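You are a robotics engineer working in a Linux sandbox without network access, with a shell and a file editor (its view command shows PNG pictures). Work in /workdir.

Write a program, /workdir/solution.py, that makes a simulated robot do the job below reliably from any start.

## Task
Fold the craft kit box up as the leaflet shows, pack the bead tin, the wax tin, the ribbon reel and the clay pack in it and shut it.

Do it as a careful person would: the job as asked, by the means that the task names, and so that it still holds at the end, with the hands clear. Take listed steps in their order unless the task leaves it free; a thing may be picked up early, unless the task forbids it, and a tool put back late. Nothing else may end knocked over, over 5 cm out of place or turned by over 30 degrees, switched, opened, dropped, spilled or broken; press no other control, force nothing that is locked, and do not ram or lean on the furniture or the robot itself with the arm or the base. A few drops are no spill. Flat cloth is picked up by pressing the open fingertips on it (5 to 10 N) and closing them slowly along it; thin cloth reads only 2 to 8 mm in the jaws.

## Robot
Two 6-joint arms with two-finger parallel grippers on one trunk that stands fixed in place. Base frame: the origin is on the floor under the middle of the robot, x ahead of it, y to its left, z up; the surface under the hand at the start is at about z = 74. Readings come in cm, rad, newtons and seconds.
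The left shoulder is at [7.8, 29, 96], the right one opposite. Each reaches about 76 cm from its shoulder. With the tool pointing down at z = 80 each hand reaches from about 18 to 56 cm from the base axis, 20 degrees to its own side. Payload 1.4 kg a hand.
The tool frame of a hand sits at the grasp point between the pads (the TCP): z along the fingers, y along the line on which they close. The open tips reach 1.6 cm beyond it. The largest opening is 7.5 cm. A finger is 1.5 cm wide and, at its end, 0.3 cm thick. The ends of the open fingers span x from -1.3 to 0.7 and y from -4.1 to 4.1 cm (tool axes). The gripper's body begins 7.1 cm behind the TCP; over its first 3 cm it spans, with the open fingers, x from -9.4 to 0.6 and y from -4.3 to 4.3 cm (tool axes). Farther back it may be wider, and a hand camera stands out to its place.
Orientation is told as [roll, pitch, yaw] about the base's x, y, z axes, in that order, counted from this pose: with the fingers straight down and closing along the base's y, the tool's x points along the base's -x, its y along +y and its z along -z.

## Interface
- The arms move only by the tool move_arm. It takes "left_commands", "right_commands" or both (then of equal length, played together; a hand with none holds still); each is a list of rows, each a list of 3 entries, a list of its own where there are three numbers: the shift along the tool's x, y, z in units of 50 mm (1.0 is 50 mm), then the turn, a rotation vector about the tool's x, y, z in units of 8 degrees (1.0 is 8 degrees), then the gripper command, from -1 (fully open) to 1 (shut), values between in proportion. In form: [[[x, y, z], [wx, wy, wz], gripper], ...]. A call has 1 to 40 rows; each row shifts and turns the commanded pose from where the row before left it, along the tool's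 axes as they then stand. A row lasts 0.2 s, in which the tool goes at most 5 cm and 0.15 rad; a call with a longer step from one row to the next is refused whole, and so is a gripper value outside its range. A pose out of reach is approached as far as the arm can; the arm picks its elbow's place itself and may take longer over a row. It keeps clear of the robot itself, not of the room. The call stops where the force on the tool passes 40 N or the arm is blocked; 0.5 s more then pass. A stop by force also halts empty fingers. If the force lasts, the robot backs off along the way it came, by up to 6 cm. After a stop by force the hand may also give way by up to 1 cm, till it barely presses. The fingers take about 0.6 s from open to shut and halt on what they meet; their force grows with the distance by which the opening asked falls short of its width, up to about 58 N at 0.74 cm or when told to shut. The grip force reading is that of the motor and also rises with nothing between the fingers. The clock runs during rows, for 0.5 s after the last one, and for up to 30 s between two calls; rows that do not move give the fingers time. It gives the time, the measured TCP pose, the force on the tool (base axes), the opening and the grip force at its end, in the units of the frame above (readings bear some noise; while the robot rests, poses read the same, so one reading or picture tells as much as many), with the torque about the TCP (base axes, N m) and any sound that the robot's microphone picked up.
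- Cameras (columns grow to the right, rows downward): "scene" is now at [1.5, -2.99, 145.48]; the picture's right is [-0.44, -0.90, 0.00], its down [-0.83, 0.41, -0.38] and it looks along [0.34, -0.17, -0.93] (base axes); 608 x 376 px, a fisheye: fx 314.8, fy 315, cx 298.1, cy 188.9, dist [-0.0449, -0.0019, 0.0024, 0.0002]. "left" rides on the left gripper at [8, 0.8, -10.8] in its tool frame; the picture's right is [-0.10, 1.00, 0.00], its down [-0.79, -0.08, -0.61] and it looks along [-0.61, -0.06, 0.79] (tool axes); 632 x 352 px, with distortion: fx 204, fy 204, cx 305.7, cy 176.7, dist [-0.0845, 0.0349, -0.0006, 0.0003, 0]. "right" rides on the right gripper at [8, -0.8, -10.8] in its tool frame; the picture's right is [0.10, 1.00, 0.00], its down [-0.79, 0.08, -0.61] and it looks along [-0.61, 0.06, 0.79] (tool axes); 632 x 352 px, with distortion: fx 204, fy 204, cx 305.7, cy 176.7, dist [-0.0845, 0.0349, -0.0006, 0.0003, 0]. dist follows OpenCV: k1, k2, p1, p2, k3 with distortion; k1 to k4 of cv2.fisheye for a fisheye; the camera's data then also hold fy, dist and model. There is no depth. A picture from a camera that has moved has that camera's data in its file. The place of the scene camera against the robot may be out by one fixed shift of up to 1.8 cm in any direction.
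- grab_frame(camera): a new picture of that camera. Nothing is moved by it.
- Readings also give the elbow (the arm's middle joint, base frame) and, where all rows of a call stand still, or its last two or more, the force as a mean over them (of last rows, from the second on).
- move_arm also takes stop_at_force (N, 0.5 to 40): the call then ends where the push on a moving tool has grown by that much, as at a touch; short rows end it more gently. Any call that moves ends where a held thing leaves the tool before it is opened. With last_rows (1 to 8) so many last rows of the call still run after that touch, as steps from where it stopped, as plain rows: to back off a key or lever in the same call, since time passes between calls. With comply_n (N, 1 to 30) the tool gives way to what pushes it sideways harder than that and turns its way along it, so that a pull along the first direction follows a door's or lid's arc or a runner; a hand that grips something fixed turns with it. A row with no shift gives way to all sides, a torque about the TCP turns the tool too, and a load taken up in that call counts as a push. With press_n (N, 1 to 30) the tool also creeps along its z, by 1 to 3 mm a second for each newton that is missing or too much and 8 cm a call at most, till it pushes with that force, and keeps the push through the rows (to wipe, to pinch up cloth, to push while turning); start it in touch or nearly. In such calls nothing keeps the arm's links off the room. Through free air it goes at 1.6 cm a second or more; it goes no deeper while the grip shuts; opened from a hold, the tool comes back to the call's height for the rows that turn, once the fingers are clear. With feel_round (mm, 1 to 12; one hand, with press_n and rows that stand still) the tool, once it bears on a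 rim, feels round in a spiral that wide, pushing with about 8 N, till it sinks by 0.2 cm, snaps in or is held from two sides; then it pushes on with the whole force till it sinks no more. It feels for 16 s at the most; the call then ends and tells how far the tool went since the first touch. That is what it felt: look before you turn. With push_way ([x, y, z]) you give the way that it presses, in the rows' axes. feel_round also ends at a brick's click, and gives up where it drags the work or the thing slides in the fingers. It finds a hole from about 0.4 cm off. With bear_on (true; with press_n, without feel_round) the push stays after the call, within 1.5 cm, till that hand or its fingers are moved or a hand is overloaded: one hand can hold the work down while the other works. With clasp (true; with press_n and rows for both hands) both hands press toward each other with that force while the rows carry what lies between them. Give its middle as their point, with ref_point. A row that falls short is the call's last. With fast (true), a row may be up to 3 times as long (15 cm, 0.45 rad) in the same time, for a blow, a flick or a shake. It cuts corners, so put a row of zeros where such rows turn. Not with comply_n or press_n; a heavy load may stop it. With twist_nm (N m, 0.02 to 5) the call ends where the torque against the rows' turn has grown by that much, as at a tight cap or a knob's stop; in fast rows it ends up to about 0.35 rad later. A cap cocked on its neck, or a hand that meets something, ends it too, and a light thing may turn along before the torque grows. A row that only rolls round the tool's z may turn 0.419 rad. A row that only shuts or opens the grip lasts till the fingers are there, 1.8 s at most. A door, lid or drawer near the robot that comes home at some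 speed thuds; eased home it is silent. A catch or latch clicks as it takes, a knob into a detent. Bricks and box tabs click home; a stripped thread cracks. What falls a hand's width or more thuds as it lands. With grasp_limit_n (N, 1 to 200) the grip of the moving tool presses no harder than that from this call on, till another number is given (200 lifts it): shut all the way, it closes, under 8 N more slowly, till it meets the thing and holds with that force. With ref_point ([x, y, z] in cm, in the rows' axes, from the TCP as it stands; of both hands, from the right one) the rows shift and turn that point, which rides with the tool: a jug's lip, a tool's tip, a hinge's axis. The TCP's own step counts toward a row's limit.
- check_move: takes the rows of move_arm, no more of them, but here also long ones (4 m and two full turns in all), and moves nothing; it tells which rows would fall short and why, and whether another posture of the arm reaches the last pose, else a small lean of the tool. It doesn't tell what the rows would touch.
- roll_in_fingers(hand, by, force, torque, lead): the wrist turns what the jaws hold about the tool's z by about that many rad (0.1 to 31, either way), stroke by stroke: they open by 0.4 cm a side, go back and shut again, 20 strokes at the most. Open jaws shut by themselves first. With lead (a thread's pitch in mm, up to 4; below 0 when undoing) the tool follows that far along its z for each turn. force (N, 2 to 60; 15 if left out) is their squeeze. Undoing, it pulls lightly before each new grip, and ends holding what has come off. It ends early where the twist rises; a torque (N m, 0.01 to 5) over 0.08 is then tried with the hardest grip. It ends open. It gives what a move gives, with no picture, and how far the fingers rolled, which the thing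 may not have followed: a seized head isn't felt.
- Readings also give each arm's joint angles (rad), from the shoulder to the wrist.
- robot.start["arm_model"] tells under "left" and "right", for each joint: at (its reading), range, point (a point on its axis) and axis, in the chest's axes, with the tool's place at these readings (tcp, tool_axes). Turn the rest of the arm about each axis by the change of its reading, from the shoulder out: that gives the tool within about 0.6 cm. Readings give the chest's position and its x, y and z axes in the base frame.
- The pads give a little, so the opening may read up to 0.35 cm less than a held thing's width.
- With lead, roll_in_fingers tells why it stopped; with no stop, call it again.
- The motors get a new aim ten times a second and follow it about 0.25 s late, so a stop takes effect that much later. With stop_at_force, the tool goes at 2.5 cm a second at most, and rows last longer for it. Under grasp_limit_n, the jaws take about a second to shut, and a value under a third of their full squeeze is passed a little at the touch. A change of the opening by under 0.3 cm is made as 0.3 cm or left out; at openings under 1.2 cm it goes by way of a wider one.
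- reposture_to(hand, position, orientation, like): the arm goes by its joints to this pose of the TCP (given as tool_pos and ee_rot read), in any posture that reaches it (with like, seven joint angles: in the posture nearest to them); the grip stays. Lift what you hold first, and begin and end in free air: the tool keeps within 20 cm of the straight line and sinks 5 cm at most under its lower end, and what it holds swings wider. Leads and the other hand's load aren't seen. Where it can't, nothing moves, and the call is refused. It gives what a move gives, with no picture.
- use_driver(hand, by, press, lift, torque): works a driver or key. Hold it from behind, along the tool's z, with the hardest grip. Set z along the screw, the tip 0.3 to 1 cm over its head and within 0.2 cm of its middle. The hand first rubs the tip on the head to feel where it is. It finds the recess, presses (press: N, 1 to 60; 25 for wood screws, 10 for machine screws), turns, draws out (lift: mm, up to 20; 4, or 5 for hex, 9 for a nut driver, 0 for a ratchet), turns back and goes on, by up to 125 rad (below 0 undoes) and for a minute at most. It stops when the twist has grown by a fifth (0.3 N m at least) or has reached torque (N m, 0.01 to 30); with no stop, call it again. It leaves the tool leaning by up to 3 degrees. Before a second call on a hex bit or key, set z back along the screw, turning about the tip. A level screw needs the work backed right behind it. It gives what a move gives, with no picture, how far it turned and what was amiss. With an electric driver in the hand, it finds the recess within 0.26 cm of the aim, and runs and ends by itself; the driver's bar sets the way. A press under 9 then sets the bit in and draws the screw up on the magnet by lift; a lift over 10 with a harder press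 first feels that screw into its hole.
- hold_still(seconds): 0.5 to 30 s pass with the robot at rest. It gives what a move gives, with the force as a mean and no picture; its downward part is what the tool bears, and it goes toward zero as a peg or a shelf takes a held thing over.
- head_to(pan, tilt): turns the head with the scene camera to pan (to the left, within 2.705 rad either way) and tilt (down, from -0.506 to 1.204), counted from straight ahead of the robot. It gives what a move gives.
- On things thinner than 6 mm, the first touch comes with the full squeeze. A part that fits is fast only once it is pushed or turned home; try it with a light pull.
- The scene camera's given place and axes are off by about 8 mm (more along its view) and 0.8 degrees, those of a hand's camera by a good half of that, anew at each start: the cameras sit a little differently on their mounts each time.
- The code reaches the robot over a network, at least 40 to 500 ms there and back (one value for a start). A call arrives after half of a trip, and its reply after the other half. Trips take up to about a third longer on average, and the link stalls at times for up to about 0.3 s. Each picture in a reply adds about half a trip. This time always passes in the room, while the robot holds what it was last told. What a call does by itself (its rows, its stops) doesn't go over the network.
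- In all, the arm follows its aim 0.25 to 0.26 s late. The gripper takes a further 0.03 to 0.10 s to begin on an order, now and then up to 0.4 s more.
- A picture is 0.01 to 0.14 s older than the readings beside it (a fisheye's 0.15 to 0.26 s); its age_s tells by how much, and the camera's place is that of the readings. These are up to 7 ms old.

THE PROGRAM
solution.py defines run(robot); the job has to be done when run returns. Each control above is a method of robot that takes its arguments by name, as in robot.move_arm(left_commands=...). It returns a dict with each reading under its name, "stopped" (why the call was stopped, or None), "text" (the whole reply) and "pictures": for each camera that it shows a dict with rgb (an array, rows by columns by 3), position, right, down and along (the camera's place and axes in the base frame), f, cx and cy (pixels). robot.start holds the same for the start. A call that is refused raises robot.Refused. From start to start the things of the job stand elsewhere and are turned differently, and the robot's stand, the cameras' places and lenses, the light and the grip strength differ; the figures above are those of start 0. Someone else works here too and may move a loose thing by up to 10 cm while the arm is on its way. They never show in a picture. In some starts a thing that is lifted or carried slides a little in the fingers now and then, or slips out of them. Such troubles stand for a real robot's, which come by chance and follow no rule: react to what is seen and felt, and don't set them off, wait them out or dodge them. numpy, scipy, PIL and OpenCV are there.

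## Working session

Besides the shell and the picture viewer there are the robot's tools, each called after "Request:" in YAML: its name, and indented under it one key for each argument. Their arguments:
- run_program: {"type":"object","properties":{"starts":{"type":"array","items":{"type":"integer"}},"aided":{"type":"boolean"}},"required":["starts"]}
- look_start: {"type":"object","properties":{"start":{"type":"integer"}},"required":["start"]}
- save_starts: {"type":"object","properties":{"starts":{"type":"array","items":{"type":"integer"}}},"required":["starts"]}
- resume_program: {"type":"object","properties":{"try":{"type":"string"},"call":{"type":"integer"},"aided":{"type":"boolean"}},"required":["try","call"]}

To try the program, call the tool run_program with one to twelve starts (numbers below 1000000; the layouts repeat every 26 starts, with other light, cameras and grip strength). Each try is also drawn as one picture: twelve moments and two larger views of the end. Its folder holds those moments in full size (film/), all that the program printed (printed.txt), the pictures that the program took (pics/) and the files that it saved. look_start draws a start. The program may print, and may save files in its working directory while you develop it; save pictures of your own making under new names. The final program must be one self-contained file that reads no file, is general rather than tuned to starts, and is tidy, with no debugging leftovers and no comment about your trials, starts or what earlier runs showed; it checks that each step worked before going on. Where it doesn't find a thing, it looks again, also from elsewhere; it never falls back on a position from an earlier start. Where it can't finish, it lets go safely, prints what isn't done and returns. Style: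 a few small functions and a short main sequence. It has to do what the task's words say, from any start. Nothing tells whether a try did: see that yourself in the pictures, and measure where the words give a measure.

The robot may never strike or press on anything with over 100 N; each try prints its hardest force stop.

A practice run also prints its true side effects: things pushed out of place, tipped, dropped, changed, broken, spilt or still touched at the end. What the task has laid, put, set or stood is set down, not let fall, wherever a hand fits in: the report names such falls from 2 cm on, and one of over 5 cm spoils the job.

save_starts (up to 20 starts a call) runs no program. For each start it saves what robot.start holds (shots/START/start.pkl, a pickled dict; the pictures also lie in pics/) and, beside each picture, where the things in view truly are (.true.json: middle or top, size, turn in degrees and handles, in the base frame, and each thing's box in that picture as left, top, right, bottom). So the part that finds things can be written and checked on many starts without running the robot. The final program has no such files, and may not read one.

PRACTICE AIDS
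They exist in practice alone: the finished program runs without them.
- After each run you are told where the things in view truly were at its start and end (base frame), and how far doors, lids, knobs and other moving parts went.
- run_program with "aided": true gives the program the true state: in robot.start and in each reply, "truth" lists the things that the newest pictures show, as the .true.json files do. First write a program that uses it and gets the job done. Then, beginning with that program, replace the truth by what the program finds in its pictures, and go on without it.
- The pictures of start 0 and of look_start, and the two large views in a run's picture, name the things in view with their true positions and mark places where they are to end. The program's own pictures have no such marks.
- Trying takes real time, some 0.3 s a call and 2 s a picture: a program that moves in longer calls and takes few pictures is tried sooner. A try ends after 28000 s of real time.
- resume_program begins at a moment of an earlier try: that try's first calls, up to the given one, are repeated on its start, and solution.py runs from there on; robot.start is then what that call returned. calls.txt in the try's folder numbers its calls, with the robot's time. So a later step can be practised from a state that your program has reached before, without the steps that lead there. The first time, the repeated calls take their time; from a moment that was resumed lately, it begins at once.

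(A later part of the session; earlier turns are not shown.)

```bash
cd /workdir && cat dev/p4_planning.py
```

```text
# ---------------------------------------------------------------- the room and the planner

def square(half, z):
    return np.array([(s * half, t * half, z) for s, t in ((1, 1), (1, -1), (-1, -1), (-1, 1))])


def put(place, points):
    return points @ turn(2, place[2]).T + vec(*place[:2], 0)


def within(place, points):
    return (points - vec(*place[:2], TABLE)) @ turn(2, place[2])


def find_tray(view):
    """The tray is a dark square with the bright table all round it."""
    ring = lambda half: np.array([a + (b - a) * t for a, b in zip(square(half, TABLE + 0.5), np.roll(square(half, TABLE + 0.5), 1, 0))
                                  for t in np.arange(0, 1, 0.2)])
    light = view.maps[..., 1]
    dark = np.clip(float(np.percentile(light, 70)) - 0.25 - light, -0.25, 0.25) * view.unhidden()
    place, contrast = locate([(view, dark)], ring(9.3), ring(11.7), [(25, 75), (-42, 20), (0, 89)], (1.5, 1.5, 9))
    return place if contrast > 0.22 else None


def find_leaflet(views, blank):
    """The leaflet leans back and bears rows of pink drawings."""
    face = lambda spots: np.array([(0.45 * up - 9.65, left, TABLE + 0.89 * up) for left, up in spots])
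    drawings = [*product((-15.6, -5.2, 5.2, 15.6), (14.5, 23)), *product((-12, -9, 9, 12), (4, 7))]
    paper = [*product((-20.3, -10.4, 0, 10.4, 20.3), (14.5, 23)), *product((-19, -4, 0, 4, 19), (3, 8)), *product((-15.6, -5.2, 5.2, 15.6), (10.2, 19))]
    layers = [(view, np.maximum(view.pinkness(white=-1), -0.5) * view.unhidden(blank.rim())) for view in views]
    beside = lambda poses: (np.abs((blank.rim()[::3] - poses[:, None]) @ turn(2, poses[:, 2]))[..., :2] > (8, 19.5)).any(-1).all(-1)
    place, contrast = locate(layers, face(drawings), face(paper), [(5, 70), (40, 70), (-30, 70)], (2, 2, 5), beside)
    return place if contrast > 0.3 else None


class Room:
    """What the hands and the box have to keep clear of, and the part of the table that is sure to be there."""

    def __init__(self, tray, leaflet, blank):
        self.tray, self.leaflet = tray, leaflet
        corners = put(tray, square(10.5, 0))
        known = np.vstack([corners, put(leaflet, square(1, 0) * (9.6, 21, 0)), blank.world(square(11, 0))])
        hull = ConvexHull(np.vstack([known, known + turn(2, leaflet[2]) @ vec(20, 0, 0)])[:, :2])
        self.table, self.wall = hull.equations, min(corners[:, 1].min() - 3, -39)

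    def clearance(self, points, tray=True):
        """How far points are from where they must not be."""
        x, y, z = np.moveaxis(points, -1, 0)
        mount = np.hypot(np.maximum(x - MOUNT[0], 0), np.maximum(np.abs(z - MOUNT[1] + 2) - 2, 0)) - 3
        a, b, c = np.moveaxis(within(self.leaflet, points), -1, 0)
        leaflet = np.max([0.89 * (-9.65 - a) + 0.45 * c, a - 11, np.abs(b) - 21, c - 26.5], 0) - 2.5
        a, b, c = np.moveaxis(np.abs(within(self.tray, points)), -1, 0)
        supplies = np.max([a - 10.5, b - 10.5, c - 2.2], 0) - 1
        return np.min([mount, leaflet, y - self.wall] + [supplies] * tray, 0)

    def strain(self, rim):
        """How badly a box with this rim is placed: too near to something, or far over the table's edge."""
        beyond = (rim[..., :2] @ self.table[:, :2].T + self.table[:, 2]).max(-1)
        return np.maximum(-self.clearance(rim).min(-1), 0) + np.maximum(np.where(rim[..., 2] < TABLE + 1, beyond, 0).max(-1) - 7, 0)


def carried(way, box, goal):
    return way._replace(at=goal.world(box.local(way.at)), R=goal.R @ box.R.T @ way.R, force=goal.R @ box.R.T @ way.force)


class Plan(namedtuple('Plan', 'cost arm ways notes balls')):
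    """One hand's ways for a box at the origin."""

    def at(self, box):
        return [carried(way, Box(0, 0, 0), Box(box.x, box.y, box.yaw)) for way in self.ways]


class Moves:
    """The alternatives for one hand's part in a step: (cost, ways, notes) for a box at the origin."""

    def __init__(self, options, avoid=None, tray=True):
        costs, self.ways, self.notes = zip(*options)
        self.at, self.R, self.off, self.width, self.force = (np.array([[way[i] for way in ways] for ways in self.ways]) for i in range(5))
        balls = hand_balls(self.at - apply(self.R, self.off), self.R, self.width)
        low = (balls[..., 2] - HAND[:, 3] - TABLE)[..., HAND[:, 3] > 0.9].min((1, 2))
        self.costs, self.tray = costs + 15 * np.maximum(1.5 - low, 0), tray
        if avoid:
            self.costs += 30 * np.maximum(0.5 - (avoid(balls) - HAND[:, 3]).min((1, 2)), 0)

    def reach(self, arm, places, ways=slice(None)):
        """The joint angles and aims for each place of the box and each alternative, and the cost with the joints' ranges."""
        R, shift = turn(2, places[:, 2])[:, None, None], places[:, None, None] * (1, 1, 0)
        at, R, off, force = apply(R, self.at[:, ways]) + shift, R @ self.R[:, ways], self.off[:, ways], apply(R, self.force[:, ways])
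        q, aim = loaded(arm.side, at, R, off, force) if self.force.any() else [inverse(arm.side, at - apply(R, off), R)] * 2
        spare = np.minimum(slack(q), slack(aim)).min(2)
        return q, aim, self.costs + 300 * np.maximum(0.2 - spare, 0) + 1000 * (spare < 0.03)

    def estimate(self, arm, places):
        """Roughly the least cost at each of many places, going only by how the shoulder sees the box."""
        x, y = (places[:, :2] - (6, 30 * arm.side)).T
        seen, index = np.unique(np.round([np.hypot(x, y) / 3, (places[:, 2] - np.degrees(np.arctan2(y, x))) / 15]), axis=1, return_inverse=True)
        ahead = np.stack([6 + 3 * seen[0], np.full_like(seen[0], 30 * arm.side), 15 * seen[1]], -1)
        return np.concatenate([self.reach(arm, part, slice(1, None, 2))[2].min(1) for part in np.array_split(ahead, 8) if len(part)])[index.ravel()]

    def plans(self, arm, boxes, room, count=6):
        """The best few for an arm in this room, if the box is at any of these places."""
        q, aim, costs = self.reach(arm, np.array([(box.x, box.y, box.yaw) for box in boxes]))
        likely = np.argsort(costs.max(0))[:10 * count]
        balls = arm_balls(arm.side, np.concatenate([aim, q])[:, likely], self.width[likely])
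        lead = np.linalg.norm(balls[:len(boxes), ..., FINGER_BALL, :] - balls[len(boxes):, ..., FINGER_BALL, :], axis=-1).max((0, 2))
        costs = costs.max(0)[likely] + 20 * np.maximum((RADII - room.clearance(balls, self.tray)).max((0, 2, 3)), 0) + 10 * np.maximum(lead - LEAD, 0)
        return [Plan(costs[i], arm, self.ways[likely[i]], self.notes[likely[i]], balls[-1, i]) for i in np.argsort(costs)[:count]]

    def best(self, arms, boxes, room):
        return min((self.plans(arm, boxes, room)[0] for arm in arms), key=lambda plan: plan.cost)


def share_out(rig, room, box, parts, helper=None):
    """The cheapest plans for one hand's parts of a step, after that for the other hand's help if any, and their cost."""
    options = []
    for arm in rig.arms:
        ranked, other = [part.plans(arm, [box], room) for part in parts], rig.other(arm)
        idle = Plan(0, other, None, None, arm_balls(other.side, other.solve(other.home)[None], OPEN))
        for aid in helper.plans(other, [box], room) if helper else [idle]:
            crowded = lambda plan: plan._replace(cost=plan.cost + 15 * max(4 - apart(plan.balls, aid.balls[-1]), 0))
            plans = [aid] * bool(helper) + [min(map(crowded, choice), key=lambda plan: plan.cost) for choice in ranked]
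            options.append((sum(plan.cost for plan in plans), plans))
    return min(options, key=lambda option: option[0])


def blend(a, b, t):
    return a.moved(a.x + (b.x - a.x) * t, a.y + (b.y - a.y) * t, a.yaw + (b.yaw - a.yaw) * t)


def upright(box):
    return [s for s, side in SIDES.items() if box.angles[side] > 60]


def places(room, box, shapes=()):
    """Places to which the box could be slid, and what that costs; shapes are what it is to be folded into there."""
    turns = np.arange(-80, 81, 10) if upright(box) else np.zeros(1)
    grid = np.array(list(product(np.arange(19, 59, 3.0), np.arange(-9, 34, 3.0), box.yaw + turns)))
    now = vec(box.x, box.y, box.yaw)
    costs = np.linalg.norm((grid - now) * (0.25, 0.25, 0.08), axis=1)
    costs += 6 + 99 * (costs < 0.6)
    for t, shape in [(1, box), (0.3, box), (0.6, box)] + [(1, shape) for shape in shapes]:
        there = now + (grid - now) * t
        strain = room.strain(shape.moved().rim()[::2] @ turn(2, -there[:, 2]) + there[:, None] * (1, 1, 0))
        costs += 20 * np.maximum(strain - (t < 1) * room.strain(box.rim()), 0)
        grid, costs = grid[costs < 60], costs[costs < 60]
    return grid, costs


def pose(pitch=0, roll=0, yaw=0, heading=0):
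    """The turn of a tool that points down, is spun by yaw, then rolled and pitched forward along a heading."""
    return turn(2, heading) @ turn(1, -pitch) @ turn(0, roll) @ turn(2, yaw)


def lifted(way, z):
    return way._replace(at=vec(*way.at[:2], max(way.at[2], TABLE + z)), force=np.zeros(3))


def wall_grip(box, s, u, pitch, flip, depth=2.5, roll=5):
    """Ways from above a side wall to a pinch on it."""
    R, leaning = turn(0, -s * roll) @ pose(pitch, yaw=flip), box.folded(**{SIDES[s]: 90 - roll})
    top, at = box.on(SIDES[s], u, s * 13.45), leaning.on(SIDES[s], u, s * (13.45 - depth))
    return [box.way(top + 3.5 * R[:, 2], R, 4), box.way(top - R[:, 2], R, 4), box.way(at, R, 3), box.way(at, R, 0)]


def wall_grips(box, sides, spots=(-2, 2), rolls=(5,)):
    options = [(abs(pitch) / 10 + abs(roll - 5) / 5, wall_grip(box, s, u, pitch, flip, roll=roll), s)
               for s, u, flip, pitch, roll in product(sides, spots, (0, 180), range(-45, 46, 15), rolls)]
    return Moves(options, lambda balls: box.distance(balls, [panel for panel in WALLS if 'side' not in panel and box.angles[panel] > 30] + ['base']))


def handles(box):
    """Ways to get hold of the box in order to slide it: pinching a side that stands, or else pressing on the flat blank."""
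    if upright(box):
        return wall_grips(box, upright(box))
    return Moves([(pitch / 10, [box.way(vec(u, 0, z), pose(pitch, heading=heading), 6, (0, 0, -push)) for z, push in ((8, 0), (1.2, 0), (0.3, 9))], None)
                  for u, heading, pitch in product((-2.5, 2.5, 18), range(-180, 180, 20), (0, 15, 30))])


class Job:
    """The robot with what it knows of the box and the room."""

    def __init__(self, robot):
        self.rig = Rig(robot)
        self.sight, self.room = Sight(self.rig), None

    @property
    def box(self):
        return self.sight.box

    def survey(self):
        """Finds the blank, the tray and the leaflet."""
        self.rig.call('head_to', pan=0.8, tilt=1.0)
        views = [self.sight.view('left'), self.sight.view('scene')]
        for pan, out in ((0.15, 28), (0.3, 22), (0.0, 31)):
            for arm in self.rig.arms:
                arm.anchor()
                arm.go(lifted(arm.way, 20), arm.home._replace(at=vec(29, out * arm.side, TABLE + 24)), step=3)
            self.rig.call('head_to', pan=pan, tilt=1.1)
            scene = self.sight.view('scene')
            views.append(self.sight.view('left'))
            if self.sight.search(scene, views[-1]) and (tray := find_tray(scene)) is not None:
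                views = [view.correct(self.sight.errors[CAMERAS[view.camera]]) for view in views + [scene]]
                if (leaflet := find_leaflet(views, self.box)) is not None:
                    self.room = Room(tray, leaflet, self.box)
                    return
        raise Failed('the blank, the tray or the leaflet was not found')

    def look(self, *arms, scene=True):
        """Brings the belief up to date; where no camera finds the box as expected, looks for it all over the table."""
        hands = [self.sight.view(arm.name) for arm in arms or self.busy()]
        whole = [self.sight.view('scene')] if scene else []
        if not self.sight.update(hands + whole) and not self.sight.search(*whole or [self.sight.view('scene')], *hands):
            raise Halted('the box is not seen')

    def busy(self):
        return [arm for arm in self.rig.arms if np.linalg.norm(arm.way.at - arm.home.at) > 2]

    def withdraw(self):
        """Lets go and takes the hands up and away."""
        for _ in range(4):
            try:
                for arm in self.rig.arms:
                    arm.anchor()
                for arm in self.busy():
                    arm.grip(max(arm.width(), 4))
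                    arm.go(lifted(arm.way, 12), step=2)
                for arm in self.busy():
                    self.park(arm)
                return
            except Halted:
                continue

    def complete(self, what, done, work, tries):
        """Works and looks till the box is as it should be."""
        for _ in range(tries):
            try:
                if self.sight.guesses != ({},):
                    self.look()
                if done():
                    return
                work()
                self.look()
            except Halted:
                self.withdraw()
                self.sight.expect(guesses=(*self.sight.guesses, {}), place=1.5)
        if not done():
            raise Failed(what)

    def travel(self, arm, goal, step=4.5):
        """Takes a hand to a way by its joints, as low over the box and the room as is safe."""
        other = self.rig.other(arm)
        fixed = arm_balls(other.side, other.joints(), other.width())

        def route(z, back):
            stops = [arm.here(goal), lifted(arm.here(goal), z), lifted(goal, z), goal]
            if back:
                stops.insert(2, goal._replace(at=vec(30, 20 * arm.side, TABLE + z), R=pose(10, heading=-20 * arm.side) @ DOWN))
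            q = np.array([arm.solve(way) for way in stops])
            return np.vstack([np.linspace(a, b, int(np.abs(b - a).max() / 0.1) + 2)[1:] for a, b in zip(q, q[1:])])

        def risk(q):
            balls = arm_balls(arm.side, q, max(goal.width, arm.way.width)) + arm.shift
            near = np.maximum(RADII - np.minimum(self.room.clearance(balls), self.box.distance(balls) - 1.2), 0).max(1)
            return near.sum() + max(3 - apart(balls, fixed), 0) * 5 + 100 * np.maximum(0.02 - slack(q), 0).sum() + 0.03 * len(q)

        q = min((route(z, back) for z in (0, 9, 13, 18, 24) for back in (False, True)[:1 + (z > 9)]), key=risk)
        p, R = forward(arm.side, q)[:2]
        arm.go(*(goal._replace(at=p[i] + arm.shift + R[i] @ goal.off, R=R[i]) for i in range(len(q))), step=step)

    def park(self, arm):
        if arm in self.busy():
            self.travel(arm, arm.home._replace(width=arm.way.width))

    def approach(self, plan, alone=True):
        """Brings a hand to its plan's first way and looks at the box from there; gives the ways for where the box is."""
        if alone:
            self.park(self.rig.other(plan.arm))
        for _ in range(3):
            before = self.box
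            self.travel(plan.arm, plan.at(before)[0])
            self.sight.expect(place=0.15)
            self.look(plan.arm, scene=False)
            if np.abs(self.box.rim() - before.rim()).max() < 2.5:
                break
        return plan.at(self.box)

    def take(self, plan, push=0):
        ways = self.approach(plan)
        plan.arm.go(*ways, step=1.5, still=2, grasp_limit_n=40)
        if ways[-1].width == 0 and plan.arm.width() > 1.5:
            raise Halted('the pinch has missed')
        if push:
            plan.arm.go(plan.arm.way._replace(force=-push * Z))

    def let_go(self, arm):
        free = arm.way._replace(force=np.zeros(3))
        opened = free._replace(width=max(free.width, 3))
        arm.go(free, opened, opened, opened, opened._replace(at=free.at - 6 * free.R[:, 2]), step=1.5)

    def slide(self, plan, goal):
        self.take(plan)
        start, held = self.box, plan.arm.way
        drag = 0.5 * np.linalg.norm(held.force) * unit(goal.origin - start.origin)
        self.sight.expect(goal, place=1.5)
        plan.arm.go(*(carried(held, start, blend(start, goal, t))._replace(force=held.force + drag) for t in np.linspace(0, 1, 7)), step=1.3)
        self.let_go(plan.arm)
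        self.look()

    def better_place(self, least, parts, helper, shapes):
        """A grip and a place to slide the box to, such that the slide and the step together cost less than this."""
        box, grips, move = self.box, handles(self.box.moved()), None
        grid, costs = places(self.room, box, shapes)
        hopes = costs + np.min([sum(part.estimate(arm, grid) for part in parts) + (helper.estimate(self.rig.other(arm), grid) if helper else 0)
                                for arm in self.rig.arms], 0) if len(grid) else costs
        for _ in range(50):
            if not len(grid) or hopes.min() > least - 2:
                break
            i = hopes.argmin()
            goal = box.moved(*grid[i])
            cost = costs[i] + share_out(self.rig, self.room, goal, parts, helper)[0]
            if cost < least:
                grip = grips.best(self.rig.arms, [box, blend(box, goal, 0.5), goal], self.room)
                cost += grip.cost / 2
                if cost < least:
                    least, move = cost, (grip, goal)
            hopes += 0.5 * np.clip(cost - hopes[i], 0, 40) * np.exp(-np.sum(((grid - grid[i]) / (5, 5, 15)) ** 2, 1))
            hopes[i] = np.inf
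        return move

    def arrange(self, *parts, helper=None, shapes=()):
        """Slides the box to where these parts of a step are done best, if that is worth while; gives their plans."""
        floor = sum(part.costs.min() for part in parts + (helper,) * bool(helper))
        for attempt in range(4):
            box = self.box
            cost, plans = share_out(self.rig, self.room, box, parts, helper)
            cost += 20 * max([self.room.strain(shape.moved(box.x, box.y, box.yaw).rim()) for shape in shapes], default=0)
            if attempt == 3 or cost < floor + 8 + 8 * attempt or not (move := self.better_place(cost - 8 * attempt, parts, helper, shapes)):
                break
            self.slide(*move)
        if cost > 200:
            raise Failed('no place was found where the hands can reach the box')
        return plans
```

```bash
cd /workdir && cat dev/p5_1flaps.py dev/p5_2ears.py dev/devlib.py dev/x1.py dev/mk.sh dev/mock.py dev/logs.sh
```

```text
# ---------------------------------------------------------------- flaps: the sides, the lid's wings and its tuck

# The middle of each flap's crease, the heading from there to its free edge, and its length.
FLAPS = {'left side': ((0, 8.65), 90, 4.8), 'right side': ((0, -8.65), -90, 4.8),
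         'left wing': ((21.3, 8.2), 90, 3.9), 'right wing': ((21.3, -8.2), -90, 3.9), 'tuck': ((26.75, 0), 0, 4.05)}
PRESS = 24


class Pincer:
    """Open jaws across a crease: the inner finger pins the card, the outer one works the flap."""

    def __init__(self, box, flap, shift, flip, slant):
        (u, v), heading, self.length = FLAPS[flap]
        self.box, self.flip, self.slant, self.axes = box.tilted(0), flip, slant, turn(2, heading)
        self.crease = vec(u, v, 0) + shift * self.axes[:, 1]

    def way(self, behind, z, tilt, width, press=0.0, pull=0.0):
        """The inner finger is so far behind the crease, and the hand is tilted so that the outer finger rises."""
        R = self.axes @ turn(1, -tilt) @ turn(2, 90 * self.flip) @ turn(1, -self.slant)
        return self.box.way(self.crease + self.axes @ vec(-behind, 0, z), R, width, self.axes @ vec(-pull, 0, -press), finger(width, self.flip))

    def behind(self, arm):
        return (self.crease - self.box.local(arm.point(finger(arm.width(), self.flip)))) @ self.axes[:, 0]


def pincers(box, flap):
    options = []
    for notes in product((0, -2, 2, -4, 4), (1, -1), range(-20, 41, 10)):
        way, near = Pincer(box, flap, *notes).way, 6.5 - FLAPS[flap][2]
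        ways = [way(near, 7, -2, OPEN), way(near, 0.3, -2, OPEN, PRESS), way(near, 0.3, 40, 6, PRESS, 3), way(4.8, 0.3, 38, 2, PRESS)]
        options.append((abs(notes[0]) + abs(notes[2] - 5) * 0.3, ways, notes))
    return Moves(options)


def catch(arm, pincer, angle, press=PRESS, squeeze=16, top=40, gap=1.0, pull=4):
    """Squeezes the edge of a low flap towards its crease and tilts the hand, so that the flap comes up with it."""
    way, length, a = pincer.way, pincer.length, np.radians(angle)
    behind = min(OPEN - gap - length * np.cos(a), length + 0.3)
    arm.go(way(behind, 7, -2.3, OPEN), way(behind, 1.3, -2.3, OPEN), way(behind, 0.3, -2.3, OPEN, press), step=1.3, grasp_limit_n=200)
    arm.go(arm.way._replace(width=OPEN - gap - 1.6), step=9, still=3, grasp_limit_n=squeeze)
    behind, reach, ways = pincer.behind(arm), np.clip(arm.width() - length * np.cos(a), 0.5, 5), []
    for tilt in np.linspace(0, top, 5)[1:]:
        t = np.radians(tilt)
        width = reach * np.cos(t) + np.sqrt(max(length ** 2 - (length * np.sin(a) + reach * np.sin(t)) ** 2, 0))
        ways.append(way(behind, 0.3, tilt, width, press, pull)._replace(width=max(width - 1.2, 0)))
    arm.go(*ways, step=0.5)
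    arm.go(way(behind, 0.3, 35, 1.8, press, pull)._replace(width=0), step=0.6, still=3)
    release(arm, pincer, behind, press / 2)


def overfold(arm, pincer, flat):
    """Folds a standing flap far over, since it springs back by two fifths."""
    way, behind, press = pincer.way, 4.9, 20 if flat else PRESS
    arm.go(way(behind, 7.5, 15, OPEN), way(behind, 1.3, 15, OPEN), way(behind, 0.3, 16, OPEN, press), step=1.3, grasp_limit_n=200 if flat else 18)
    if flat:
        level = way(behind, 0.3, 0, 2.5, press)
        arm.go(way(behind, 0.3, 28, 5.5, press), way(behind, 0.3, 28, 3.6, press), way(behind, 0.3, 20, 2.6, press),
               level._replace(at=level.at + level.R @ (TIP - level.off), off=TIP), way(behind, 0.3, 25, 2.6, 0.7 * press), step=0.5)
    else:
        arm.go(way(behind, 0.3, 35, 5, press), way(behind, 0.3, 35, 2.5, press)._replace(width=0), step=0.6, still=3)
    release(arm, pincer, behind, 0.7 * press)


def release(arm, pincer, behind, press):
    """Lets a flap spring back slowly; let go at once, it would swing past its rest."""
    way = pincer.way
    arm.go(way(behind, 0.3, 28, max(arm.width(), 2.6), press), step=1.5, grasp_limit_n=200)
    arm.go(way(behind, 0.3, 28, 4.6, press), way(behind, 0.3, 22, 6, press), way(behind, 0.3, 20, OPEN, press), step=0.3)
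    arm.go(way(behind, 1, 20, OPEN), way(behind, 8, 5, OPEN), step=2)


def raise_flap(job, flap, least):
    """Folds a flap up till it stays at this angle."""
    presses = []

    def work():
        plan, = job.arrange(pincers(job.box.moved(), flap))
        job.approach(plan)
        pincer, angle = Pincer(job.box, flap, *plan.notes), job.box.angles[flap]
        job.sight.expect(guesses=[{flap: a} for a in range(0, 100, 15)], place=0.5, **{flap: 9})
        if angle < 50:
            catch(plan.arm, pincer, max(angle, 0))
        else:
            overfold(plan.arm, pincer, 'wing' in flap)
            presses.append(angle)

    job.complete(f'the {flap} is not up', lambda: job.box.angles[flap] >= least - 4 * len(presses), work, 12)


def raise_sides(job):
    for side in sorted(SIDES.values(), key=lambda side: share_out(job.rig, job.room, job.box, [pincers(job.box.moved(), side)])[0]):
        raise_flap(job, side, 86)


# ---------------------------------------------------------------- the ears

# Each ear with its side (1 left) and its end of the box (1 back).
EARS = {'left front ear': (1, -1), 'left back ear': (1, 1), 'right back ear': (-1, 1), 'right front ear': (-1, -1)}


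def leant(towards, degrees):
    return Rotation.from_rotvec(np.cross(Z, towards) * np.radians(degrees)).as_matrix()


@lru_cache
def ear_sweeps(s, e):
    """The shut fingers push an ear round by its foot; pushed higher up, it would tip its wall in and jam."""
    angles = np.radians([0, 25, 50, 75, 100, 125])
    outward = np.array([(e * np.sin(a), s * np.cos(a), 0) for a in angles])
    path = [vec(e * (7.32 + 4.2 * np.cos(a)), s * (8.9 - 4.2 * np.sin(a)), 1.3 + 1.2 * np.sin(min(a, 1.57))) for a in angles] + 0.6 * outward
    start, blade = path[0] + 2.8 * outward[0], np.array(list(product((-0.8, 3.6), (-1.25, 1.25), [3.6])))
    options = []
    for leans in ((0, 0), (15, 0), (30, 0), (15, 15), (30, 15), (30, 30)):
        leaning = np.array([leant(n, lean) for n, lean in zip(outward, np.interp(angles, (0.9, 1.8), leans))])
        for spin, (pitch, heading) in product(range(0, 360, 30), [(0, 0), *product((15, 30), range(0, 360, 60))]):
            R = leaning @ pose(pitch, yaw=spin - heading, heading=heading)
            ahead = np.maximum(-np.einsum('aij,bj,ai->ab', R, blade, outward).min(1), 0)
            if (cost := ahead @ (18, 18, 12, 3, 1, 8) + 0.1 * (sum(leans) + pitch)) < 30:
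                spots = [(start + 6 * Z, 0), (start, 0), *zip(path, range(6)), (path[4], 4), (path[3], 3), (path[3] + 6 * Z, 3)]
                options.append((cost, [Box(0, 0, 0).way(at, R[i], 0) for at, i in spots], (spin, pitch, heading, leans)))
    return Moves(options)


@lru_cache
def ear_presses(s, e):
    """The open jaws slide along the side wall and shut the ear against it, so that it springs back to a right angle."""
    outline = np.array([(x, 0, h) for h in np.arange(0, 5, 0.25) for x in (-1, 1 + h)])
    steps = [(-4, 3.6, 5, 8), (-4, 3.6, 5, 1.5), (0, 3.6, 5, 1.5), (2.2, 3.2, 4.4, 1.5), (3.4, 2.4, 3.2, 1.5), (4.4, 1.5, 1.9, 1.5),
             (5, 1.35, 1.5, 1.5), (3, 3, 4.4, 1.5), (-1, 3.6, 5, 1.5), (-2, 3.6, 5, 8)]
    options = []
    for flip, pitch in product((0, 180), range(-40, 41, 10)):
        edge = outline @ pose(pitch, yaw=flip).T
        lead = (-e * edge[edge[:, 2] < 3.1, 0]).max()
        options.append((4 * lead, [Box(0, 0, 0).way(vec(e * (7.32 - along + lead), s * (8.8 - inside + width / 2), z), pose(pitch, yaw=flip), width)
                                   for along, inside, width, z in steps], (flip, pitch)))
    return Moves(options)


def push_ear(job, ear, plan, guesses):
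    ways = job.approach(plan, alone=False)
    job.sight.expect(guesses=[{ear: a} for a in guesses], place=0.4, **{ear: 9, SIDES[EARS[ear][0]]: 3})
    plan.arm.go(*ways[:2], step=1.5, grasp_limit_n=200)
    plan.arm.go(*ways[2:7], still=2 * (ways[0].width > 0))
    plan.arm.go(*ways[7:])
    job.look(plan.arm)


def ear_parts(box, ear):
    s, e = EARS[ear]
    return [ear_sweeps(s, e), ear_presses(s, e)][box.angles[ear] > 45:], wall_grips(box.moved(), [-s], (-3, 0, 3), (5, 20))


def fold_ear(job, ear):
    presses = []

    def work():
        parts, grips = ear_parts(job.box, ear)
        hold, *plans = job.arrange(*parts, helper=grips)
        job.take(hold, push=12)
        if job.box.angles[ear] <= 45:
            push_ear(job, ear, plans[0], range(-10, 90, 15))
        if job.box.angles[ear] > 45:
            push_ear(job, ear, plans[-1], range(40, 110, 15))
            presses.append(ear)
        job.let_go(hold.arm)
        job.sight.expect(place=0.4, **{SIDES[hold.notes]: 3})

    job.complete(f'the {ear} is not folded in', lambda: job.box.angles[ear] >= 88 - 4 * len(presses), work, 6)


def fold_ears(job):
    ears = list(EARS)
    while ears:
        ears.sort(key=lambda ear: -share_out(job.rig, job.room, job.box, *ear_parts(job.box, ear))[0])
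        fold_ear(job, ears.pop())


import pickle, time, functools
LOG = open('log.txt', 'w'); CALLS = open('moves.txt', 'w'); T = {}; SHOTS = []; G = type('G', (), dict(n=0, moved=0, job=None, old={}, pics=[], t0=time.time()))
def say(*a): print(*[round(float(x), 1) if isinstance(x, (float, np.floating)) else x for x in a], file=LOG, flush=True)
def note_truth(r):
    for t in r.get('truth', []): T[t['name']] = dict(t, when=G.n)
_call = Rig.call
def dev_call(s, control, **a):
    r = _call(s, control, **a); note_truth(r); G.n += 1; G.moved = G.n
    for arm in getattr(s, 'arms', ()):
        if arm.name + '_commands' in a:
            (p, R), (p0, R0) = arm.reading(), arm.aim
            print(G.n, arm.name[0], 'rows', len(a[arm.name + '_commands']), 't%.1f' % r['time_s'], 'at', fmt(arm.point(arm.way.off)), 'miss', fmt(arm.point(arm.way.off) - arm.way.at), 'lead', fmt(p0 - p), '%.0f deg' % np.degrees(Rotation.from_matrix(R.T @ R0).magnitude()),
                  'want', fmt(arm.way.force, 0), 'F', fmt(arm.read('ft_force'), 0), 'w%.1f/%.1f' % (arm.width(), arm.way.width), 'g%.0f' % arm.read('grip_force'), file=CALLS, flush=True)
    if r['stopped']: say('   STOP', G.n, r['stopped'][:120])
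    for l in r['text'].lower().split('\n'):
        if any(x in l for x in ('sound', 'heard', 'click', 'thud', 'micro', 'short', 'reach', 'body')) and l[:40] != (r['stopped'] or '').lower()[:40]: say('   TEXT', G.n, l[:170])
    return r
Rig.call = dev_call
def dev_picture(s, camera):
    x = s.robot.grab_frame(camera=camera); note_truth(x); G.n = getattr(G, 'n', 0) + 1; return x['pictures'][camera]
Rig.picture = dev_picture
def fmt(v, p=1): return ','.join('%.*f' % (p, x) for x in v)
def state():
    if 'craft kit box' not in T: return ''
    b = true_box(T); new = {k: round(v) for k, v in b.angles.items() if abs(v - G.old.get(k, 0)) >= 1.5}; G.old.update(new)
    return '[%.1f %.1f y%d%s] ' % (b.x, b.y, b.yaw, ' t%d' % b.tilt if b.tilt else '') + ' '.join('%s%d' % (SHORT[k], v) for k, v in new.items())
def log(arm, tag=''):
    b, w = G.job.box.tilted(0), arm.way
    say('  %s %s at %s err %s F %s w%.1f |' % (tag, arm.name[0], fmt(b.local(arm.point(w.off))), fmt((arm.point(w.off) - w.at) @ b.R), fmt(arm.read('ft_force') @ b.R, 0), arm.width()), state())
def raw(b): return (b.x, b.y, b.yaw, b.angles, b.tilt)
_update = Sight.update
def dev_update(s, views):
    pre = (raw(s.box), s.errors.copy(), s.doubt.copy()); guesses = s.guesses; ok = _update(s, views); n = len(SHOTS)
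    SHOTS.append(dict(views=[(v.camera, v.picture, v.pivots, v.turns, v.balls) for v in views], pre=pre, guesses=guesses, T=dict(T), ok=ok, box=raw(s.box), errors=s.errors, cp=snapshot(G.job)))
    for v in views: cv2.imwrite('look%03d%s.jpg' % (n, v.camera[0]), draw(s.box, v, 1))
    if 'craft kit box' in T:
        b = true_box(T); bad = {SHORT[k]: '%d/%d' % (s.box.angles[k], v) for k, v in b.angles.items() if abs(s.box.angles[k] - v) > (6 if 'ear' not in k or v > 0 else 15) and any(NAMES.get(m[14:], m[14:]) == k and t['when'] >= G.moved for m, t in T.items())}
        off = vec(s.box.x - b.x, s.box.y - b.y, s.box.yaw - b.yaw, s.box.tilt - b.tilt)
        if not ok or bad or abs(off[2:]).max() > 4 or abs(off[:2]).max() > 2.2: say('   look', n, ''.join(v.camera[0] for v in views), ok, fmt(off), bad)
    elif not ok: say('   look', n, ''.join(v.camera[0] for v in views), ok)
    return ok
Sight.update = dev_update
_arrange = Job.arrange
def dev_arrange(s, *a, **k):
    t = time.time(); plans = _arrange(s, *a, **k); t = time.time() - t
    if max(p.cost for p in plans) > 15 or len(plans) > 1: say('   plans', *['%s%.0f%s' % (p.arm.name[0], p.cost, p.notes if len(str(p.notes)) < 40 else '') for p in plans])
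    return plans
Job.arrange = dev_arrange
_slide = Job.slide
def dev_slide(s, plan, goal):
    b = s.box; _slide(s, plan, goal); say('   slide %s%.0f' % (plan.arm.name[0], plan.cost), *[fmt((x.x, x.y, x.yaw), 0) for x in (b, goal, s.box)])
Job.slide = dev_slide
_look = Job.look
def dev_look(s, *a, **k):
    _look(s, *a, **k)
    if getattr(G, 'tag', None): say(G.tag, 'c%d t%d' % (G.n, s.rig.reply['time_s']), '#%d' % (len(SHOTS) - 1), state() or ' '.join('%s%d' % (SHORT[n], x) for n, x in s.box.angles.items() if abs(x) > 2)); G.tag = None
Job.look = dev_look
def traced(name):
    f = globals()[name]
    def g(*a, **k):
        r = f(*a, **k); G.tag = (getattr(G, 'tag', None) or '') + ' ' + name; return r
    globals()[name] = g
_withdraw = Job.withdraw
def dev_withdraw(s):
    import sys; say('   HALTED c%d' % G.n, str(sys.exc_info()[1])[:20]); _withdraw(s)
Job.withdraw = dev_withdraw
def dump(): pickle.dump(SHOTS, open('shots.pkl', 'wb'))
def snapshot(job):
    s = job.sight
    return dict(n=G.n, box=raw(job.box), errors=s.errors, doubt=s.doubt, fingers={k: list(v) for k, v in s.fingers.items()}, room=job.room and job.room.__dict__, T=dict(T))
def checkpoint(job, name):
    pickle.dump(snapshot(job), open('cp_%s.pkl' % name, 'wb'))
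    say('== %s c%d t%d real %d' % (name, G.n, job.rig.reply['time_s'], time.time() - G.t0))
def begin(robot, cp=None):
    job = G.job = Job(robot); note_truth(robot.start)
    if cp is None:
        job.survey(); say('room', job.room.tray, job.room.leaflet, state())
    else:
        c = pickle.loads(cp); s = job.sight; s.box, s.errors, s.doubt, s.fingers = Box(*c['box']), c['errors'], c['doubt'], c['fingers']
        job.room = Room.__new__(Room); job.room.__dict__ = c['room']; T.update({k: v for k, v in c['T'].items() if k not in T}); G.n = c['n']
        for arm in job.rig.arms:
            e = s.errors[CAMERAS[arm.name]]; arm.offsets, arm.shift = np.radians(e[:6]), e[6:]; arm.anchor()
    return job
def guarded(f):
    def run(robot):
        try: f(robot)
        except (Failed, Halted) as e: say('FAILED', e)
        finally:
            if G.job and getattr(G, 'quiet', True): G.job.rig.picture('scene'); say('last', state())
            dump(); say('end real %d' % (time.time() - G.t0))
    return run
for n in ('catch', 'overfold'): traced(n)
@guarded
def run(robot):
    job = begin(robot, CP)
    raise_sides(job); checkpoint(job, 'sides')
#!/bin/bash
# mk.sh exp.py [checkpoint.pkl]
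cd /workdir/dev; cat p[0-5]_*.py truth.py devlib.py > ../solution.py
if [ -n "$2" ]; then python3 -c "import sys,base64,pickle;d=open('/workdir/$2','rb').read();print('import base64\nCP=base64.b64decode(%r)'%base64.b64encode(d).decode());print('resume call',pickle.loads(d)['n'],file=sys.stderr)" >> ../solution.py; else echo "CP=None" >> ../solution.py; fi
cat $1 >> ../solution.py; python3 -m py_compile ../solution.py
# dry run without the simulator: python3 dev/mock.py "<python statements using job>" starts...
exec(open('/workdir/dev/vt.py').read())
import traceback
class Fake:
    class Refused(Exception): pass
    def __init__(s, st):
        s.start = start(st); s.r = {k: v for k, v in s.start.items() if k != 'pictures'}; s.calls = s.rows = 0; s.least = 9; s.worst = {}
        s.pose = {n: (vec(*s.r[n + '_tool_pos']), Rotation.from_euler('xyz', s.r[n + '_ee_rot']).as_matrix() @ DOWN) for n in ('left', 'right')}
    def out(s):
        for n, (p, R) in s.pose.items(): s.r[n + '_tool_pos'], s.r[n + '_ee_rot'] = p, Rotation.from_matrix(R @ DOWN).as_euler('xyz')
        s.calls += 1; s.r['time_s'] += .9; return dict(s.r)
    def note(s, k, v, *more):
        if v < s.worst.get(k, (99,))[0]: s.worst[k] = (round(float(v), 2), s.tag, *more)
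    def move_arm(s, left_commands=None, right_commands=None, **o):
        assert not (left_commands and right_commands) or len(left_commands) == len(right_commands)
        for i in range(len(left_commands or right_commands)):
            for n, rows in (('left', left_commands), ('right', right_commands)):
                if not rows: continue
                assert 1 <= len(rows) <= 40
                d, w, g = rows[i]; assert np.linalg.norm(d) <= 1 and np.linalg.norm(w) * np.radians(8) <= .15 and -1 <= g <= 1
                p, R = s.pose[n]; s.pose[n] = p + R @ vec(*d) * 5, R @ Rotation.from_rotvec(vec(*w) * np.radians(8)).as_matrix()
                s.r['text'] = ''; s.r[n + '_gripper_width'] = max((1 - g) / 2 * OPEN, s.thick)
                s.note('slack', slack(inverse(1 if n == 'left' else -1, *s.pose[n])))
            balls = [arm_balls(sd, inverse(sd, *s.pose[n]), s.r[n + '_gripper_width']) for n, sd in (('left', 1), ('right', -1))]
            s.note('apart', apart(*balls)); c = np.array([s.room.clearance(b, False) - RADII for b in balls]); i = np.unravel_index(c.argmin(), c.shape); s.note('room', c.min(), i[1], np.array(balls)[i].round())
            s.rows += 1; s.r['time_s'] += .2
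        return s.out()
    thick = .3; tag = ''
    def reposture_to(s, hand, position, orientation): s.pose[hand] = vec(*position), Rotation.from_euler('xyz', orientation).as_matrix() @ DOWN; return s.out()
    def head_to(s, **k): return s.out()
    def hold_still(s, **k): return s.out()
def mock_look(s, *arms, scene=True):
    s.looks += len(arms or s.busy()) + scene; g = s.sight.guesses[-1]; s.sight.guesses = ({},)
    s.sight.box = s.box.folded(**{k: min(a, s.box.angles[k] + 55) if k in FLAPS else min(a, 88) if k in EARS else a for k, a in g.items()})
Arm.miss = lambda s: np.zeros(3)
Job.look = mock_look
_sl, _ar = Job.slide, Job.arrange
def sl(s, plan, goal): s.notes.append('>%s%.0f(%d,%d,%d)' % (plan.arm.name[0], plan.cost, goal.x, goal.y, goal.yaw)); s.rig.robot.tag = 'slide'; _sl(s, plan, goal)
def ar(s, *a, **k):
    t = time.time(); n = sys._getframe(1).f_code.co_name; p = _ar(s, *a, **k); s.rig.robot.tag = n; s.slow = max(s.slow, time.time() - t)
    s.notes.append('+'.join('%s%.0f' % (x.arm.name[0], x.cost) for x in p)); return p
Job.slide, Job.arrange = sl, ar
def mock(st, **angles):
    T = LAY[st]; f = Fake(st); job = Job(f); job.notes, job.looks, job.slow = [], 0, 0
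    job.sight.box = true_box(T).folded(**angles); t = T['supplies tray']; l = [v for k, v in T.items() if 'leaflet' in k or 'stand' in k]
    f.room = job.room = Room(vec(*t['centre'][:2], t['yaw'] % 90), LEAF[st], true_box(T))
    for arm in job.rig.arms: arm.go(Way(vec(29, 28 * arm.side, TABLE + 24), DOWN, TIP, OPEN, np.zeros(3)), step=3)
    f.worst = {}; return job
LEAF = pickle.load(open('/workdir/tmp/leaf.pkl', 'rb'))
if __name__ == '__main__' and len(sys.argv) > 1:
    for st in map(int, sys.argv[2:] or range(26)):
        job = mock(st); f = job.rig.robot; t = time.time(); b = job.box
        try: exec(sys.argv[1])
        except Failed as e: job.notes.append('FAILED %s' % e)
        print(st, '(%d,%d,%d)' % (b.x, b.y, b.yaw), *job.notes, '| c%d t%d p%d cpu%d/%d' % (f.calls, f.r['time_s'], job.looks, time.time() - t, job.slow), *['%s%s' % (k, v) for k, v in f.worst.items() if v[0] < {'slack': .02, 'apart': 1.5, 'room': -2}[k]], flush=True)
#!/bin/bash
# logs.sh [run number] : logs of all starts of a run
cd /workdir; n=${1:-$(ls runs | tail -1 | cut -c1-3)}
for d in runs/${n}_*; do echo "##### $d"; cut -c1-${2:-220} $d/log.txt; grep -A12 Traceback $d/printed.txt | tail -6; done; date
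```

```bash
cd /workdir && cat dev/old/ops3.py dev/old/e25.py dev/old/e26.py dev/old/ops5.py
```

```text
def roll_overs(box, arm, tilt=18):
    for flip in (1, -1):
      for v in (0, -3, 3):
        for slant in range(-30, 41, 10):
          for lean in (30, 20):
            O = lambda l: turn(1, -l) @ turn(0, slant) @ turn(2, 90 * flip)
            face = vec(-.6, -flip * .8, -.5)
            up = box.tilted(tilt, 7.65)
            ways = [up.way(vec(-20.5, v, 6), O(lean + tilt), 0, off=face), up.way(vec(-20.5, v, .3), O(lean + tilt), 0, off=face)]
            boxes = [up, up]
            def push(b, a, top, inner, r, w, R, off, N, S=0):
                c = b.folded(front=a, top=top, inner=inner)
                boxes.append(b); ways.append(b.way(c.on('inner', -r, v, -.15), R, w, c.frame('inner')[0] @ vec(S, 0, N), off))
            for t, a, S in ((1, -3, 1), (1, 12, 1.2), (1, 28, 1), (.8, 44, .5), (.5, 58, 0)):
                push(box.tilted(tilt * t, 7.65), a, 5, 4, 17.7, 0, O(lean + tilt * t), face, 1.5, S)
            for a, top, inner, r, l, w, N in ((75, 8, 5, 16.2, lean, 0, 2), (91, 10, 8, 16.4, lean, 0, 3), (91, 30, 8, 16.4, lean, 0, 4), (91, 50, 8, 16.4, lean, 3, 4), (91, 70, 8, 16.4, lean, 4.8, 4), (91, 88, 8, 16.4, lean * .8, 4.8, 4),
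                                           (91, 92, 28, 16.4, lean / 2, 4.2, 5), (91, 92, 50, 16.3, 5, 3.4, 5), (91, 92, 72, 16.1, 0, 2.2, 1), (90, 90, 86, 16.1, 0, 1.4, 0)):
                push(box, a, top, inner, r, w, O(l), finger(w, -flip), N)
            plan = Plan(arm, ways, abs(v) + (30 - lean) * .5 + abs(slant - 15 * flip) * .2, flip=flip, v=v, slant=slant, lean=lean)
            plan.boxes = boxes
            yield plan
def settle(arm):
    p, R = arm.pose()
    arm.way = arm.way._replace(at=p + R @ arm.way.off, R=R); arm.q = inverse(arm.side, p, R)
def with_wall(way, box, s, degrees):
    """The holder's way after it has turned its wall up by so many degrees."""
    spin, pivot = box.R @ turn(0, s * degrees) @ box.R.T, box.world(vec(0, s * 8.65, .15))
    return way._replace(at=pivot + spin @ (way.at - pivot), R=spin @ way.R)

def compliance(arm):
    w = arm.way; _, _, points, axes = forward(arm.side, arm.q)
    J = np.cross(axes, (w.at - points) / 100)
    return 100 * J.T @ (J / STIFFNESS[:, None])
def insist(arm, most=12, within=.45, tries=3):
    """Pushes harder till the tool is at its place; gives the extra force."""
    first = arm.way.force
    for _ in range(tries):
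        miss = arm.way.at - arm.point(arm.way.off)
        if np.linalg.norm(miss) < within: break
        force = arm.way.force + np.linalg.solve(compliance(arm) + .1 * np.eye(3), miss)
        arm.go([arm.way._replace(force=force * min(1, most / np.linalg.norm(force)))])
    return arm.way.force - first
def front(D, L, R):
    box, goal = D.box, Box(46, 15, -2, D.box.angles)
    hold, w = cheapest_pair(wall_grips(box, L, 1, us=(2, 3), rolls=(0,), then=[goal.tilted(18, 7.65), goal]), roll_overs(goal, R)); show('front', hold, w)
    take(L, hold, 200); settle(L); D.log(L, 'held')
    D.go(L, [carried(L.way, D.box, goal)], 'moved'); D.pic('scene')
    box = D.box; grip = L.way
    w = cheapest(p.keep_from(last(holding(L))) for p in roll_overs(box, R)); show('front', w)
    hs = [carried(grip, box, b) for k, b in enumerate(w.boxes)]
    D.go(L, hs[:1], 'tilt')
    R.swing(raised(w.ways[0], 16)); D.go(R, w.ways[:2], 'down')
    extra = np.zeros(3)
    for k in range(2, len(w.ways)):
        D.together({L: [hs[k]._replace(force=-18 * Z * (k >= 8))], R: [w.ways[k]._replace(force=w.ways[k].force + extra * .7)]})
        if 8 <= k <= 14: extra = extra * .7 + insist(R)
        else: extra = extra * 0
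        D.log(R, 'k%d %s' % (k, D.B.T @ R.way.force))
    R.grip(0, 25); D.log(R, 'squeezed'); D.pic('right')
    R.grip(3); D.log(R, 'open')
def run(robot):
    D, L, R = begin(robot)
    p = cheapest(wall_grips(D.box, R, -1, us=(0, -3), rolls=(-4,))); take(R, p); D.log(R, 'nudge'); R.grip(5); rise(R); park(R); D.log(R, 'free')
    front(D, L, R)
    rise(R, 14); park(R)
    D.go(L, [carried(L.way, D.box, Box(42, 16, 2))], 'moved'); L.grip(4); rise(L, 12); D.pic('scene')
    box = D.box
    p = cheapest(tip_ups(L, 1, tipping(box, Box(23.5, 17, 8)))); show('tip', p); say(p.floor)
    L.swing(raised(p.ways[0], 12)); L.go(p.ways[:3], step=1.5); L.grip(0); D.log(L, 'held')
    for k, w in enumerate(p.ways[3:]):
        D.go(L, [w], 'k%d' % k)
        if k in (2, 6): D.pic('scene')
    L.grip(4); D.log(L, 'open'); rise(L, 22); D.log(L, 'up'); park(L); D.pic('scene', 'left'); D.log(L, 'end')
    say([(n, t.get('now')) for n, t in D.T.items() if 'lid' in n or 'tuck' in n])
def run(robot):
    D, L, R = begin(robot)
    L.way = L.way._replace(width=0); R.way = R.way._replace(width=4.2)
    L.go([L.way._replace(force=-15 * Z)]); box = D.box
    O = lambda l: turn(1, -l) @ turn(0, 10) @ turn(2, 90)
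    def way(l, w, z, u=-7.65): return box.way(vec(u + w / 2 - .15, -3, z), O(l), w)
    D.go(R, [way(0, 4.2, 1.0)], 'low')
    D.go(R, [way(0, 2.4, .9)], 'in')
    for S in (25, 40, 200):
        D.go(R, [way(0, 2, .9)._replace(width=0)], 'S%d' % S, still=3, grasp_limit_n=S)
        if width(R) < 1.2: break
    for l in (6, 12, -4, 12):
        if width(R) < 1.2: break
        D.go(R, [way(l, 1.6, 1.1)._replace(width=0)], 'l%d' % l, step=.5)
    D.pic('right'); R.grip(3); D.log(R, 'open')
    rise(R, 14); park(R)
    L.go([L.way._replace(force=0 * Z)])
    D.go(L, [carried(L.way, D.box, Box(42, 16, 2))], 'moved'); L.grip(4); rise(L, 12); D.pic('scene')
    box = D.box; end = Box(25, 17, 8)
    p = cheapest(tip_ups(L, 1, tipping(box, end) + [end.tilted(30, 7.65), Box(28, 17, 8).tilted(15, 7.65), Box(29, 17, 8)])); show('tip', p); say(p.floor)
    L.swing(raised(p.ways[0], 12)); L.go(p.ways[:3], step=1.5); L.grip(0); D.log(L, 'held')
    for k, w in enumerate(p.ways[3:]):
        D.go(L, [w], 'k%d' % k)
    L.grip(4); D.log(L, 'open'); rise(L, 22); D.log(L, 'up'); park(L); D.pic('scene', 'left'); D.log(L, 'end')
    say([(n, t.get('now')) for n, t in D.T.items() if 'lid' in n or 'tuck' in n])
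def off_table(plan, least=1.5):
    """Adds the cost of coming near the table with anything but the fingers' ends."""
    centres, radii = plan.balls
    big = radii > 0.9
    plan.floor = (centres[:, big, 2] - radii[big]).min() - TABLE
    plan.cost += 15 * max(least - plan.floor, 0)
    return plan
def blend(a, b, t):
    return Box(*(a.origin + (b.origin - a.origin) * t)[:2], a.yaw + (b.yaw - a.yaw) * t, a.angles)
def tip_ups(arm, s, boxes):
    """Pinches a side wall of the tray and takes it through these places."""
    for u in (-2, 0, 2):
        for slant in range(-10, 51, 10):
            R = turn(1, -slant)
            b = boxes[0]; at = vec(u, s * 8.65, 2.0); back = R @ Z
            ways = [b.way(at + 7 * back, R, 4), b.way(at + 3.5 * back, R, 4), b.way(at, R, 4)]
            ways += [b.way(at, R, 0)._replace(force=-3 * Z) for b in boxes[1:]]
            yield off_table(Plan(arm, ways, abs(slant - 30) * .1, u=u, slant=slant))
def tipping(a, b):
    return [blend(a, b, min(t / 75, 1)).tilted(t, 7.65) for t in (0, 10, 20, 30, 45, 60, 75, 88)] + [b.tilted(50, 7.65)]
EDGE = np.array([(x, 0, 1.6 - h) for h in np.arange(0, 5, .25) for x in (0.7, -1.3 - h)])
def ear_presses(box, arm, s, e):
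    for flip in (0, 180):
      for pitch in range(-10, 41, 10):
        R = turn(1, -pitch) @ turn(2, flip)
        edge = (EDGE - TIP) @ (R @ DOWN).T + 1.5 * Z
        lead = (-e * edge[edge[:, 2] < 4.6, 0]).max()
        def way(a, g, w, z=1.5): return box.way(vec(e * (7.32 - a + lead), s * (8.8 - g + w / 2), z), R, w)
        ways = [way(-4, 3.6, 5, 8), way(-4, 3.6, 5), way(0, 3.6, 5), way(2.2, 3.2, 4.4), way(3.4, 2.4, 3.2), way(4.4, 1.5, 1.9), way(5, 1.35, 1.5),
                way(3, 3, 4.4), way(-1, 3.6, 5), way(-2, 3.6, 5, 8)]
        yield off_table(Plan(arm, ways, 4 * lead, flip=flip, pitch=pitch, lead=lead))
def front_grips(box, arm, then=()):
    for v in (-4, 0, 4):
        for flip in (1, -1):
            for slant in range(-40, 41, 10):
                R = turn(0, slant) @ turn(2, 90 * flip); at = vec(-7.3, v, 2.2)
                yield Plan(arm, [box.way(at + 6 * Z, R, 4), box.way(at, R, 4)] + [b.way(at, R, 4) for b in then], abs(slant) * .1, v=v, flip=flip, slant=slant)
def lid_pushes(box, arm, states):
    for v in (-3, 0, 3):
        for pitch in range(0, 41, 10):
            ways = []; first_pitch = pitch
            for back, lid, force in states:
                pitch = first_pitch * np.interp(back + lid, [45, 100], [1, 0]); R = turn(1, -pitch)
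                b = box.folded(back=back, lid=lid); corner = b.on('lid', 26.75, v, -.15)
                if back + lid < 95: at = corner + vec(1.0 + 2.2 * np.tan(np.radians(pitch)), 0, -2.2)
                else: at = b.on('lid', 24.2, v, -.15) + vec(1.0, 0, 0)
                ways.append(box.way(at, R, 0, b.frame('lid')[0] @ vec(0, 0, force)))
            first = ways[0]._replace(at=ways[0].at + box.R @ vec(2.5, 0, 0), force=np.zeros(3))
            yield Plan(arm, [first._replace(at=first.at + 8 * Z), first] + ways, first_pitch * .3, v=v, pitch=first_pitch)
def flatten(arm, plan, d=4.9, N=20):
    way = plan.notes['way']
    arm.swing(way(-d, 8, 15, 7.5)); arm.go([way(-d, 1.3, 15, 7.5), way(-d, .3, 15, 7.5, N)], step=1.3, grasp_limit_n=200)
    arm.go([way(-d, .3, 28, 5.5, N), way(-d, .3, 28, 3.6, N), way(-d, .3, 20, 2.6, N), way(-d + 1.25, .3, 0, 2.5, N, pin=False), way(-d, .3, 25, 2.6, N * .7)], step=.5)
    arm.go([way(-d, .3, 28, 4.6, N * .7), way(-d, .3, 22, 6, N * .7), way(-d, .3, 20, 7.5, N * .7)], step=.25)
    arm.go([way(-d, 1, 20, 7.5), way(-d, 8, 10, 7.5)], step=2)
def backstops(box, arm):
    for v in (-3, 0):
        for flip in (1, -1):
            for lean in (20, 30):
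                for slant in range(-40, 41, 10):
                    R = turn(1, -lean) @ turn(0, slant) @ turn(2, 90 * flip); at = vec(-8.3, v, 1.8)
                    yield Plan(arm, [box.way(at + vec(-2, 0, 7), R, 0), box.way(at - vec(1.5, 0, 0), R, 0), box.way(at, R, 0)], abs(slant) * .1, v=v, flip=flip, slant=slant, lean=lean)
def lid_pushes(box, arm, states):
    for v in (0, 3):
      for yaw in (0, 45, 90, -45, -90):
       for roll in (0, 15, -15):
        for first_pitch in range(0, 41, 10):
            ways = []
            for back, lid, force in states:
                pitch = first_pitch * np.interp(back + lid, [45, 100], [1, 0]); R = turn(0, roll) @ turn(1, -pitch) @ turn(2, yaw)
                b = box.folded(back=back, lid=lid); corner = b.on('lid', 26.75, v, -.15)
                if back + lid < 95: at = corner + vec(1.0 + 2.2 * np.tan(np.radians(pitch)), 0, -2.2)
                else: at = b.on('lid', 24.2, v, -.15) + vec(np.interp(lid, [45, 80], [1, 0]), 0, 0)
                ways.append(box.way(at, R, 0, b.frame('lid')[0] @ vec(0, 0, force)))
            first = ways[0]._replace(at=ways[0].at + box.R @ vec(2.5, 0, 0), force=np.zeros(3))
            yield Plan(arm, [first._replace(at=first.at + 8 * Z), first] + ways, first_pitch * .3 + abs(roll) * .1, v=v, pitch=first_pitch, yaw=yaw, roll=roll)
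```

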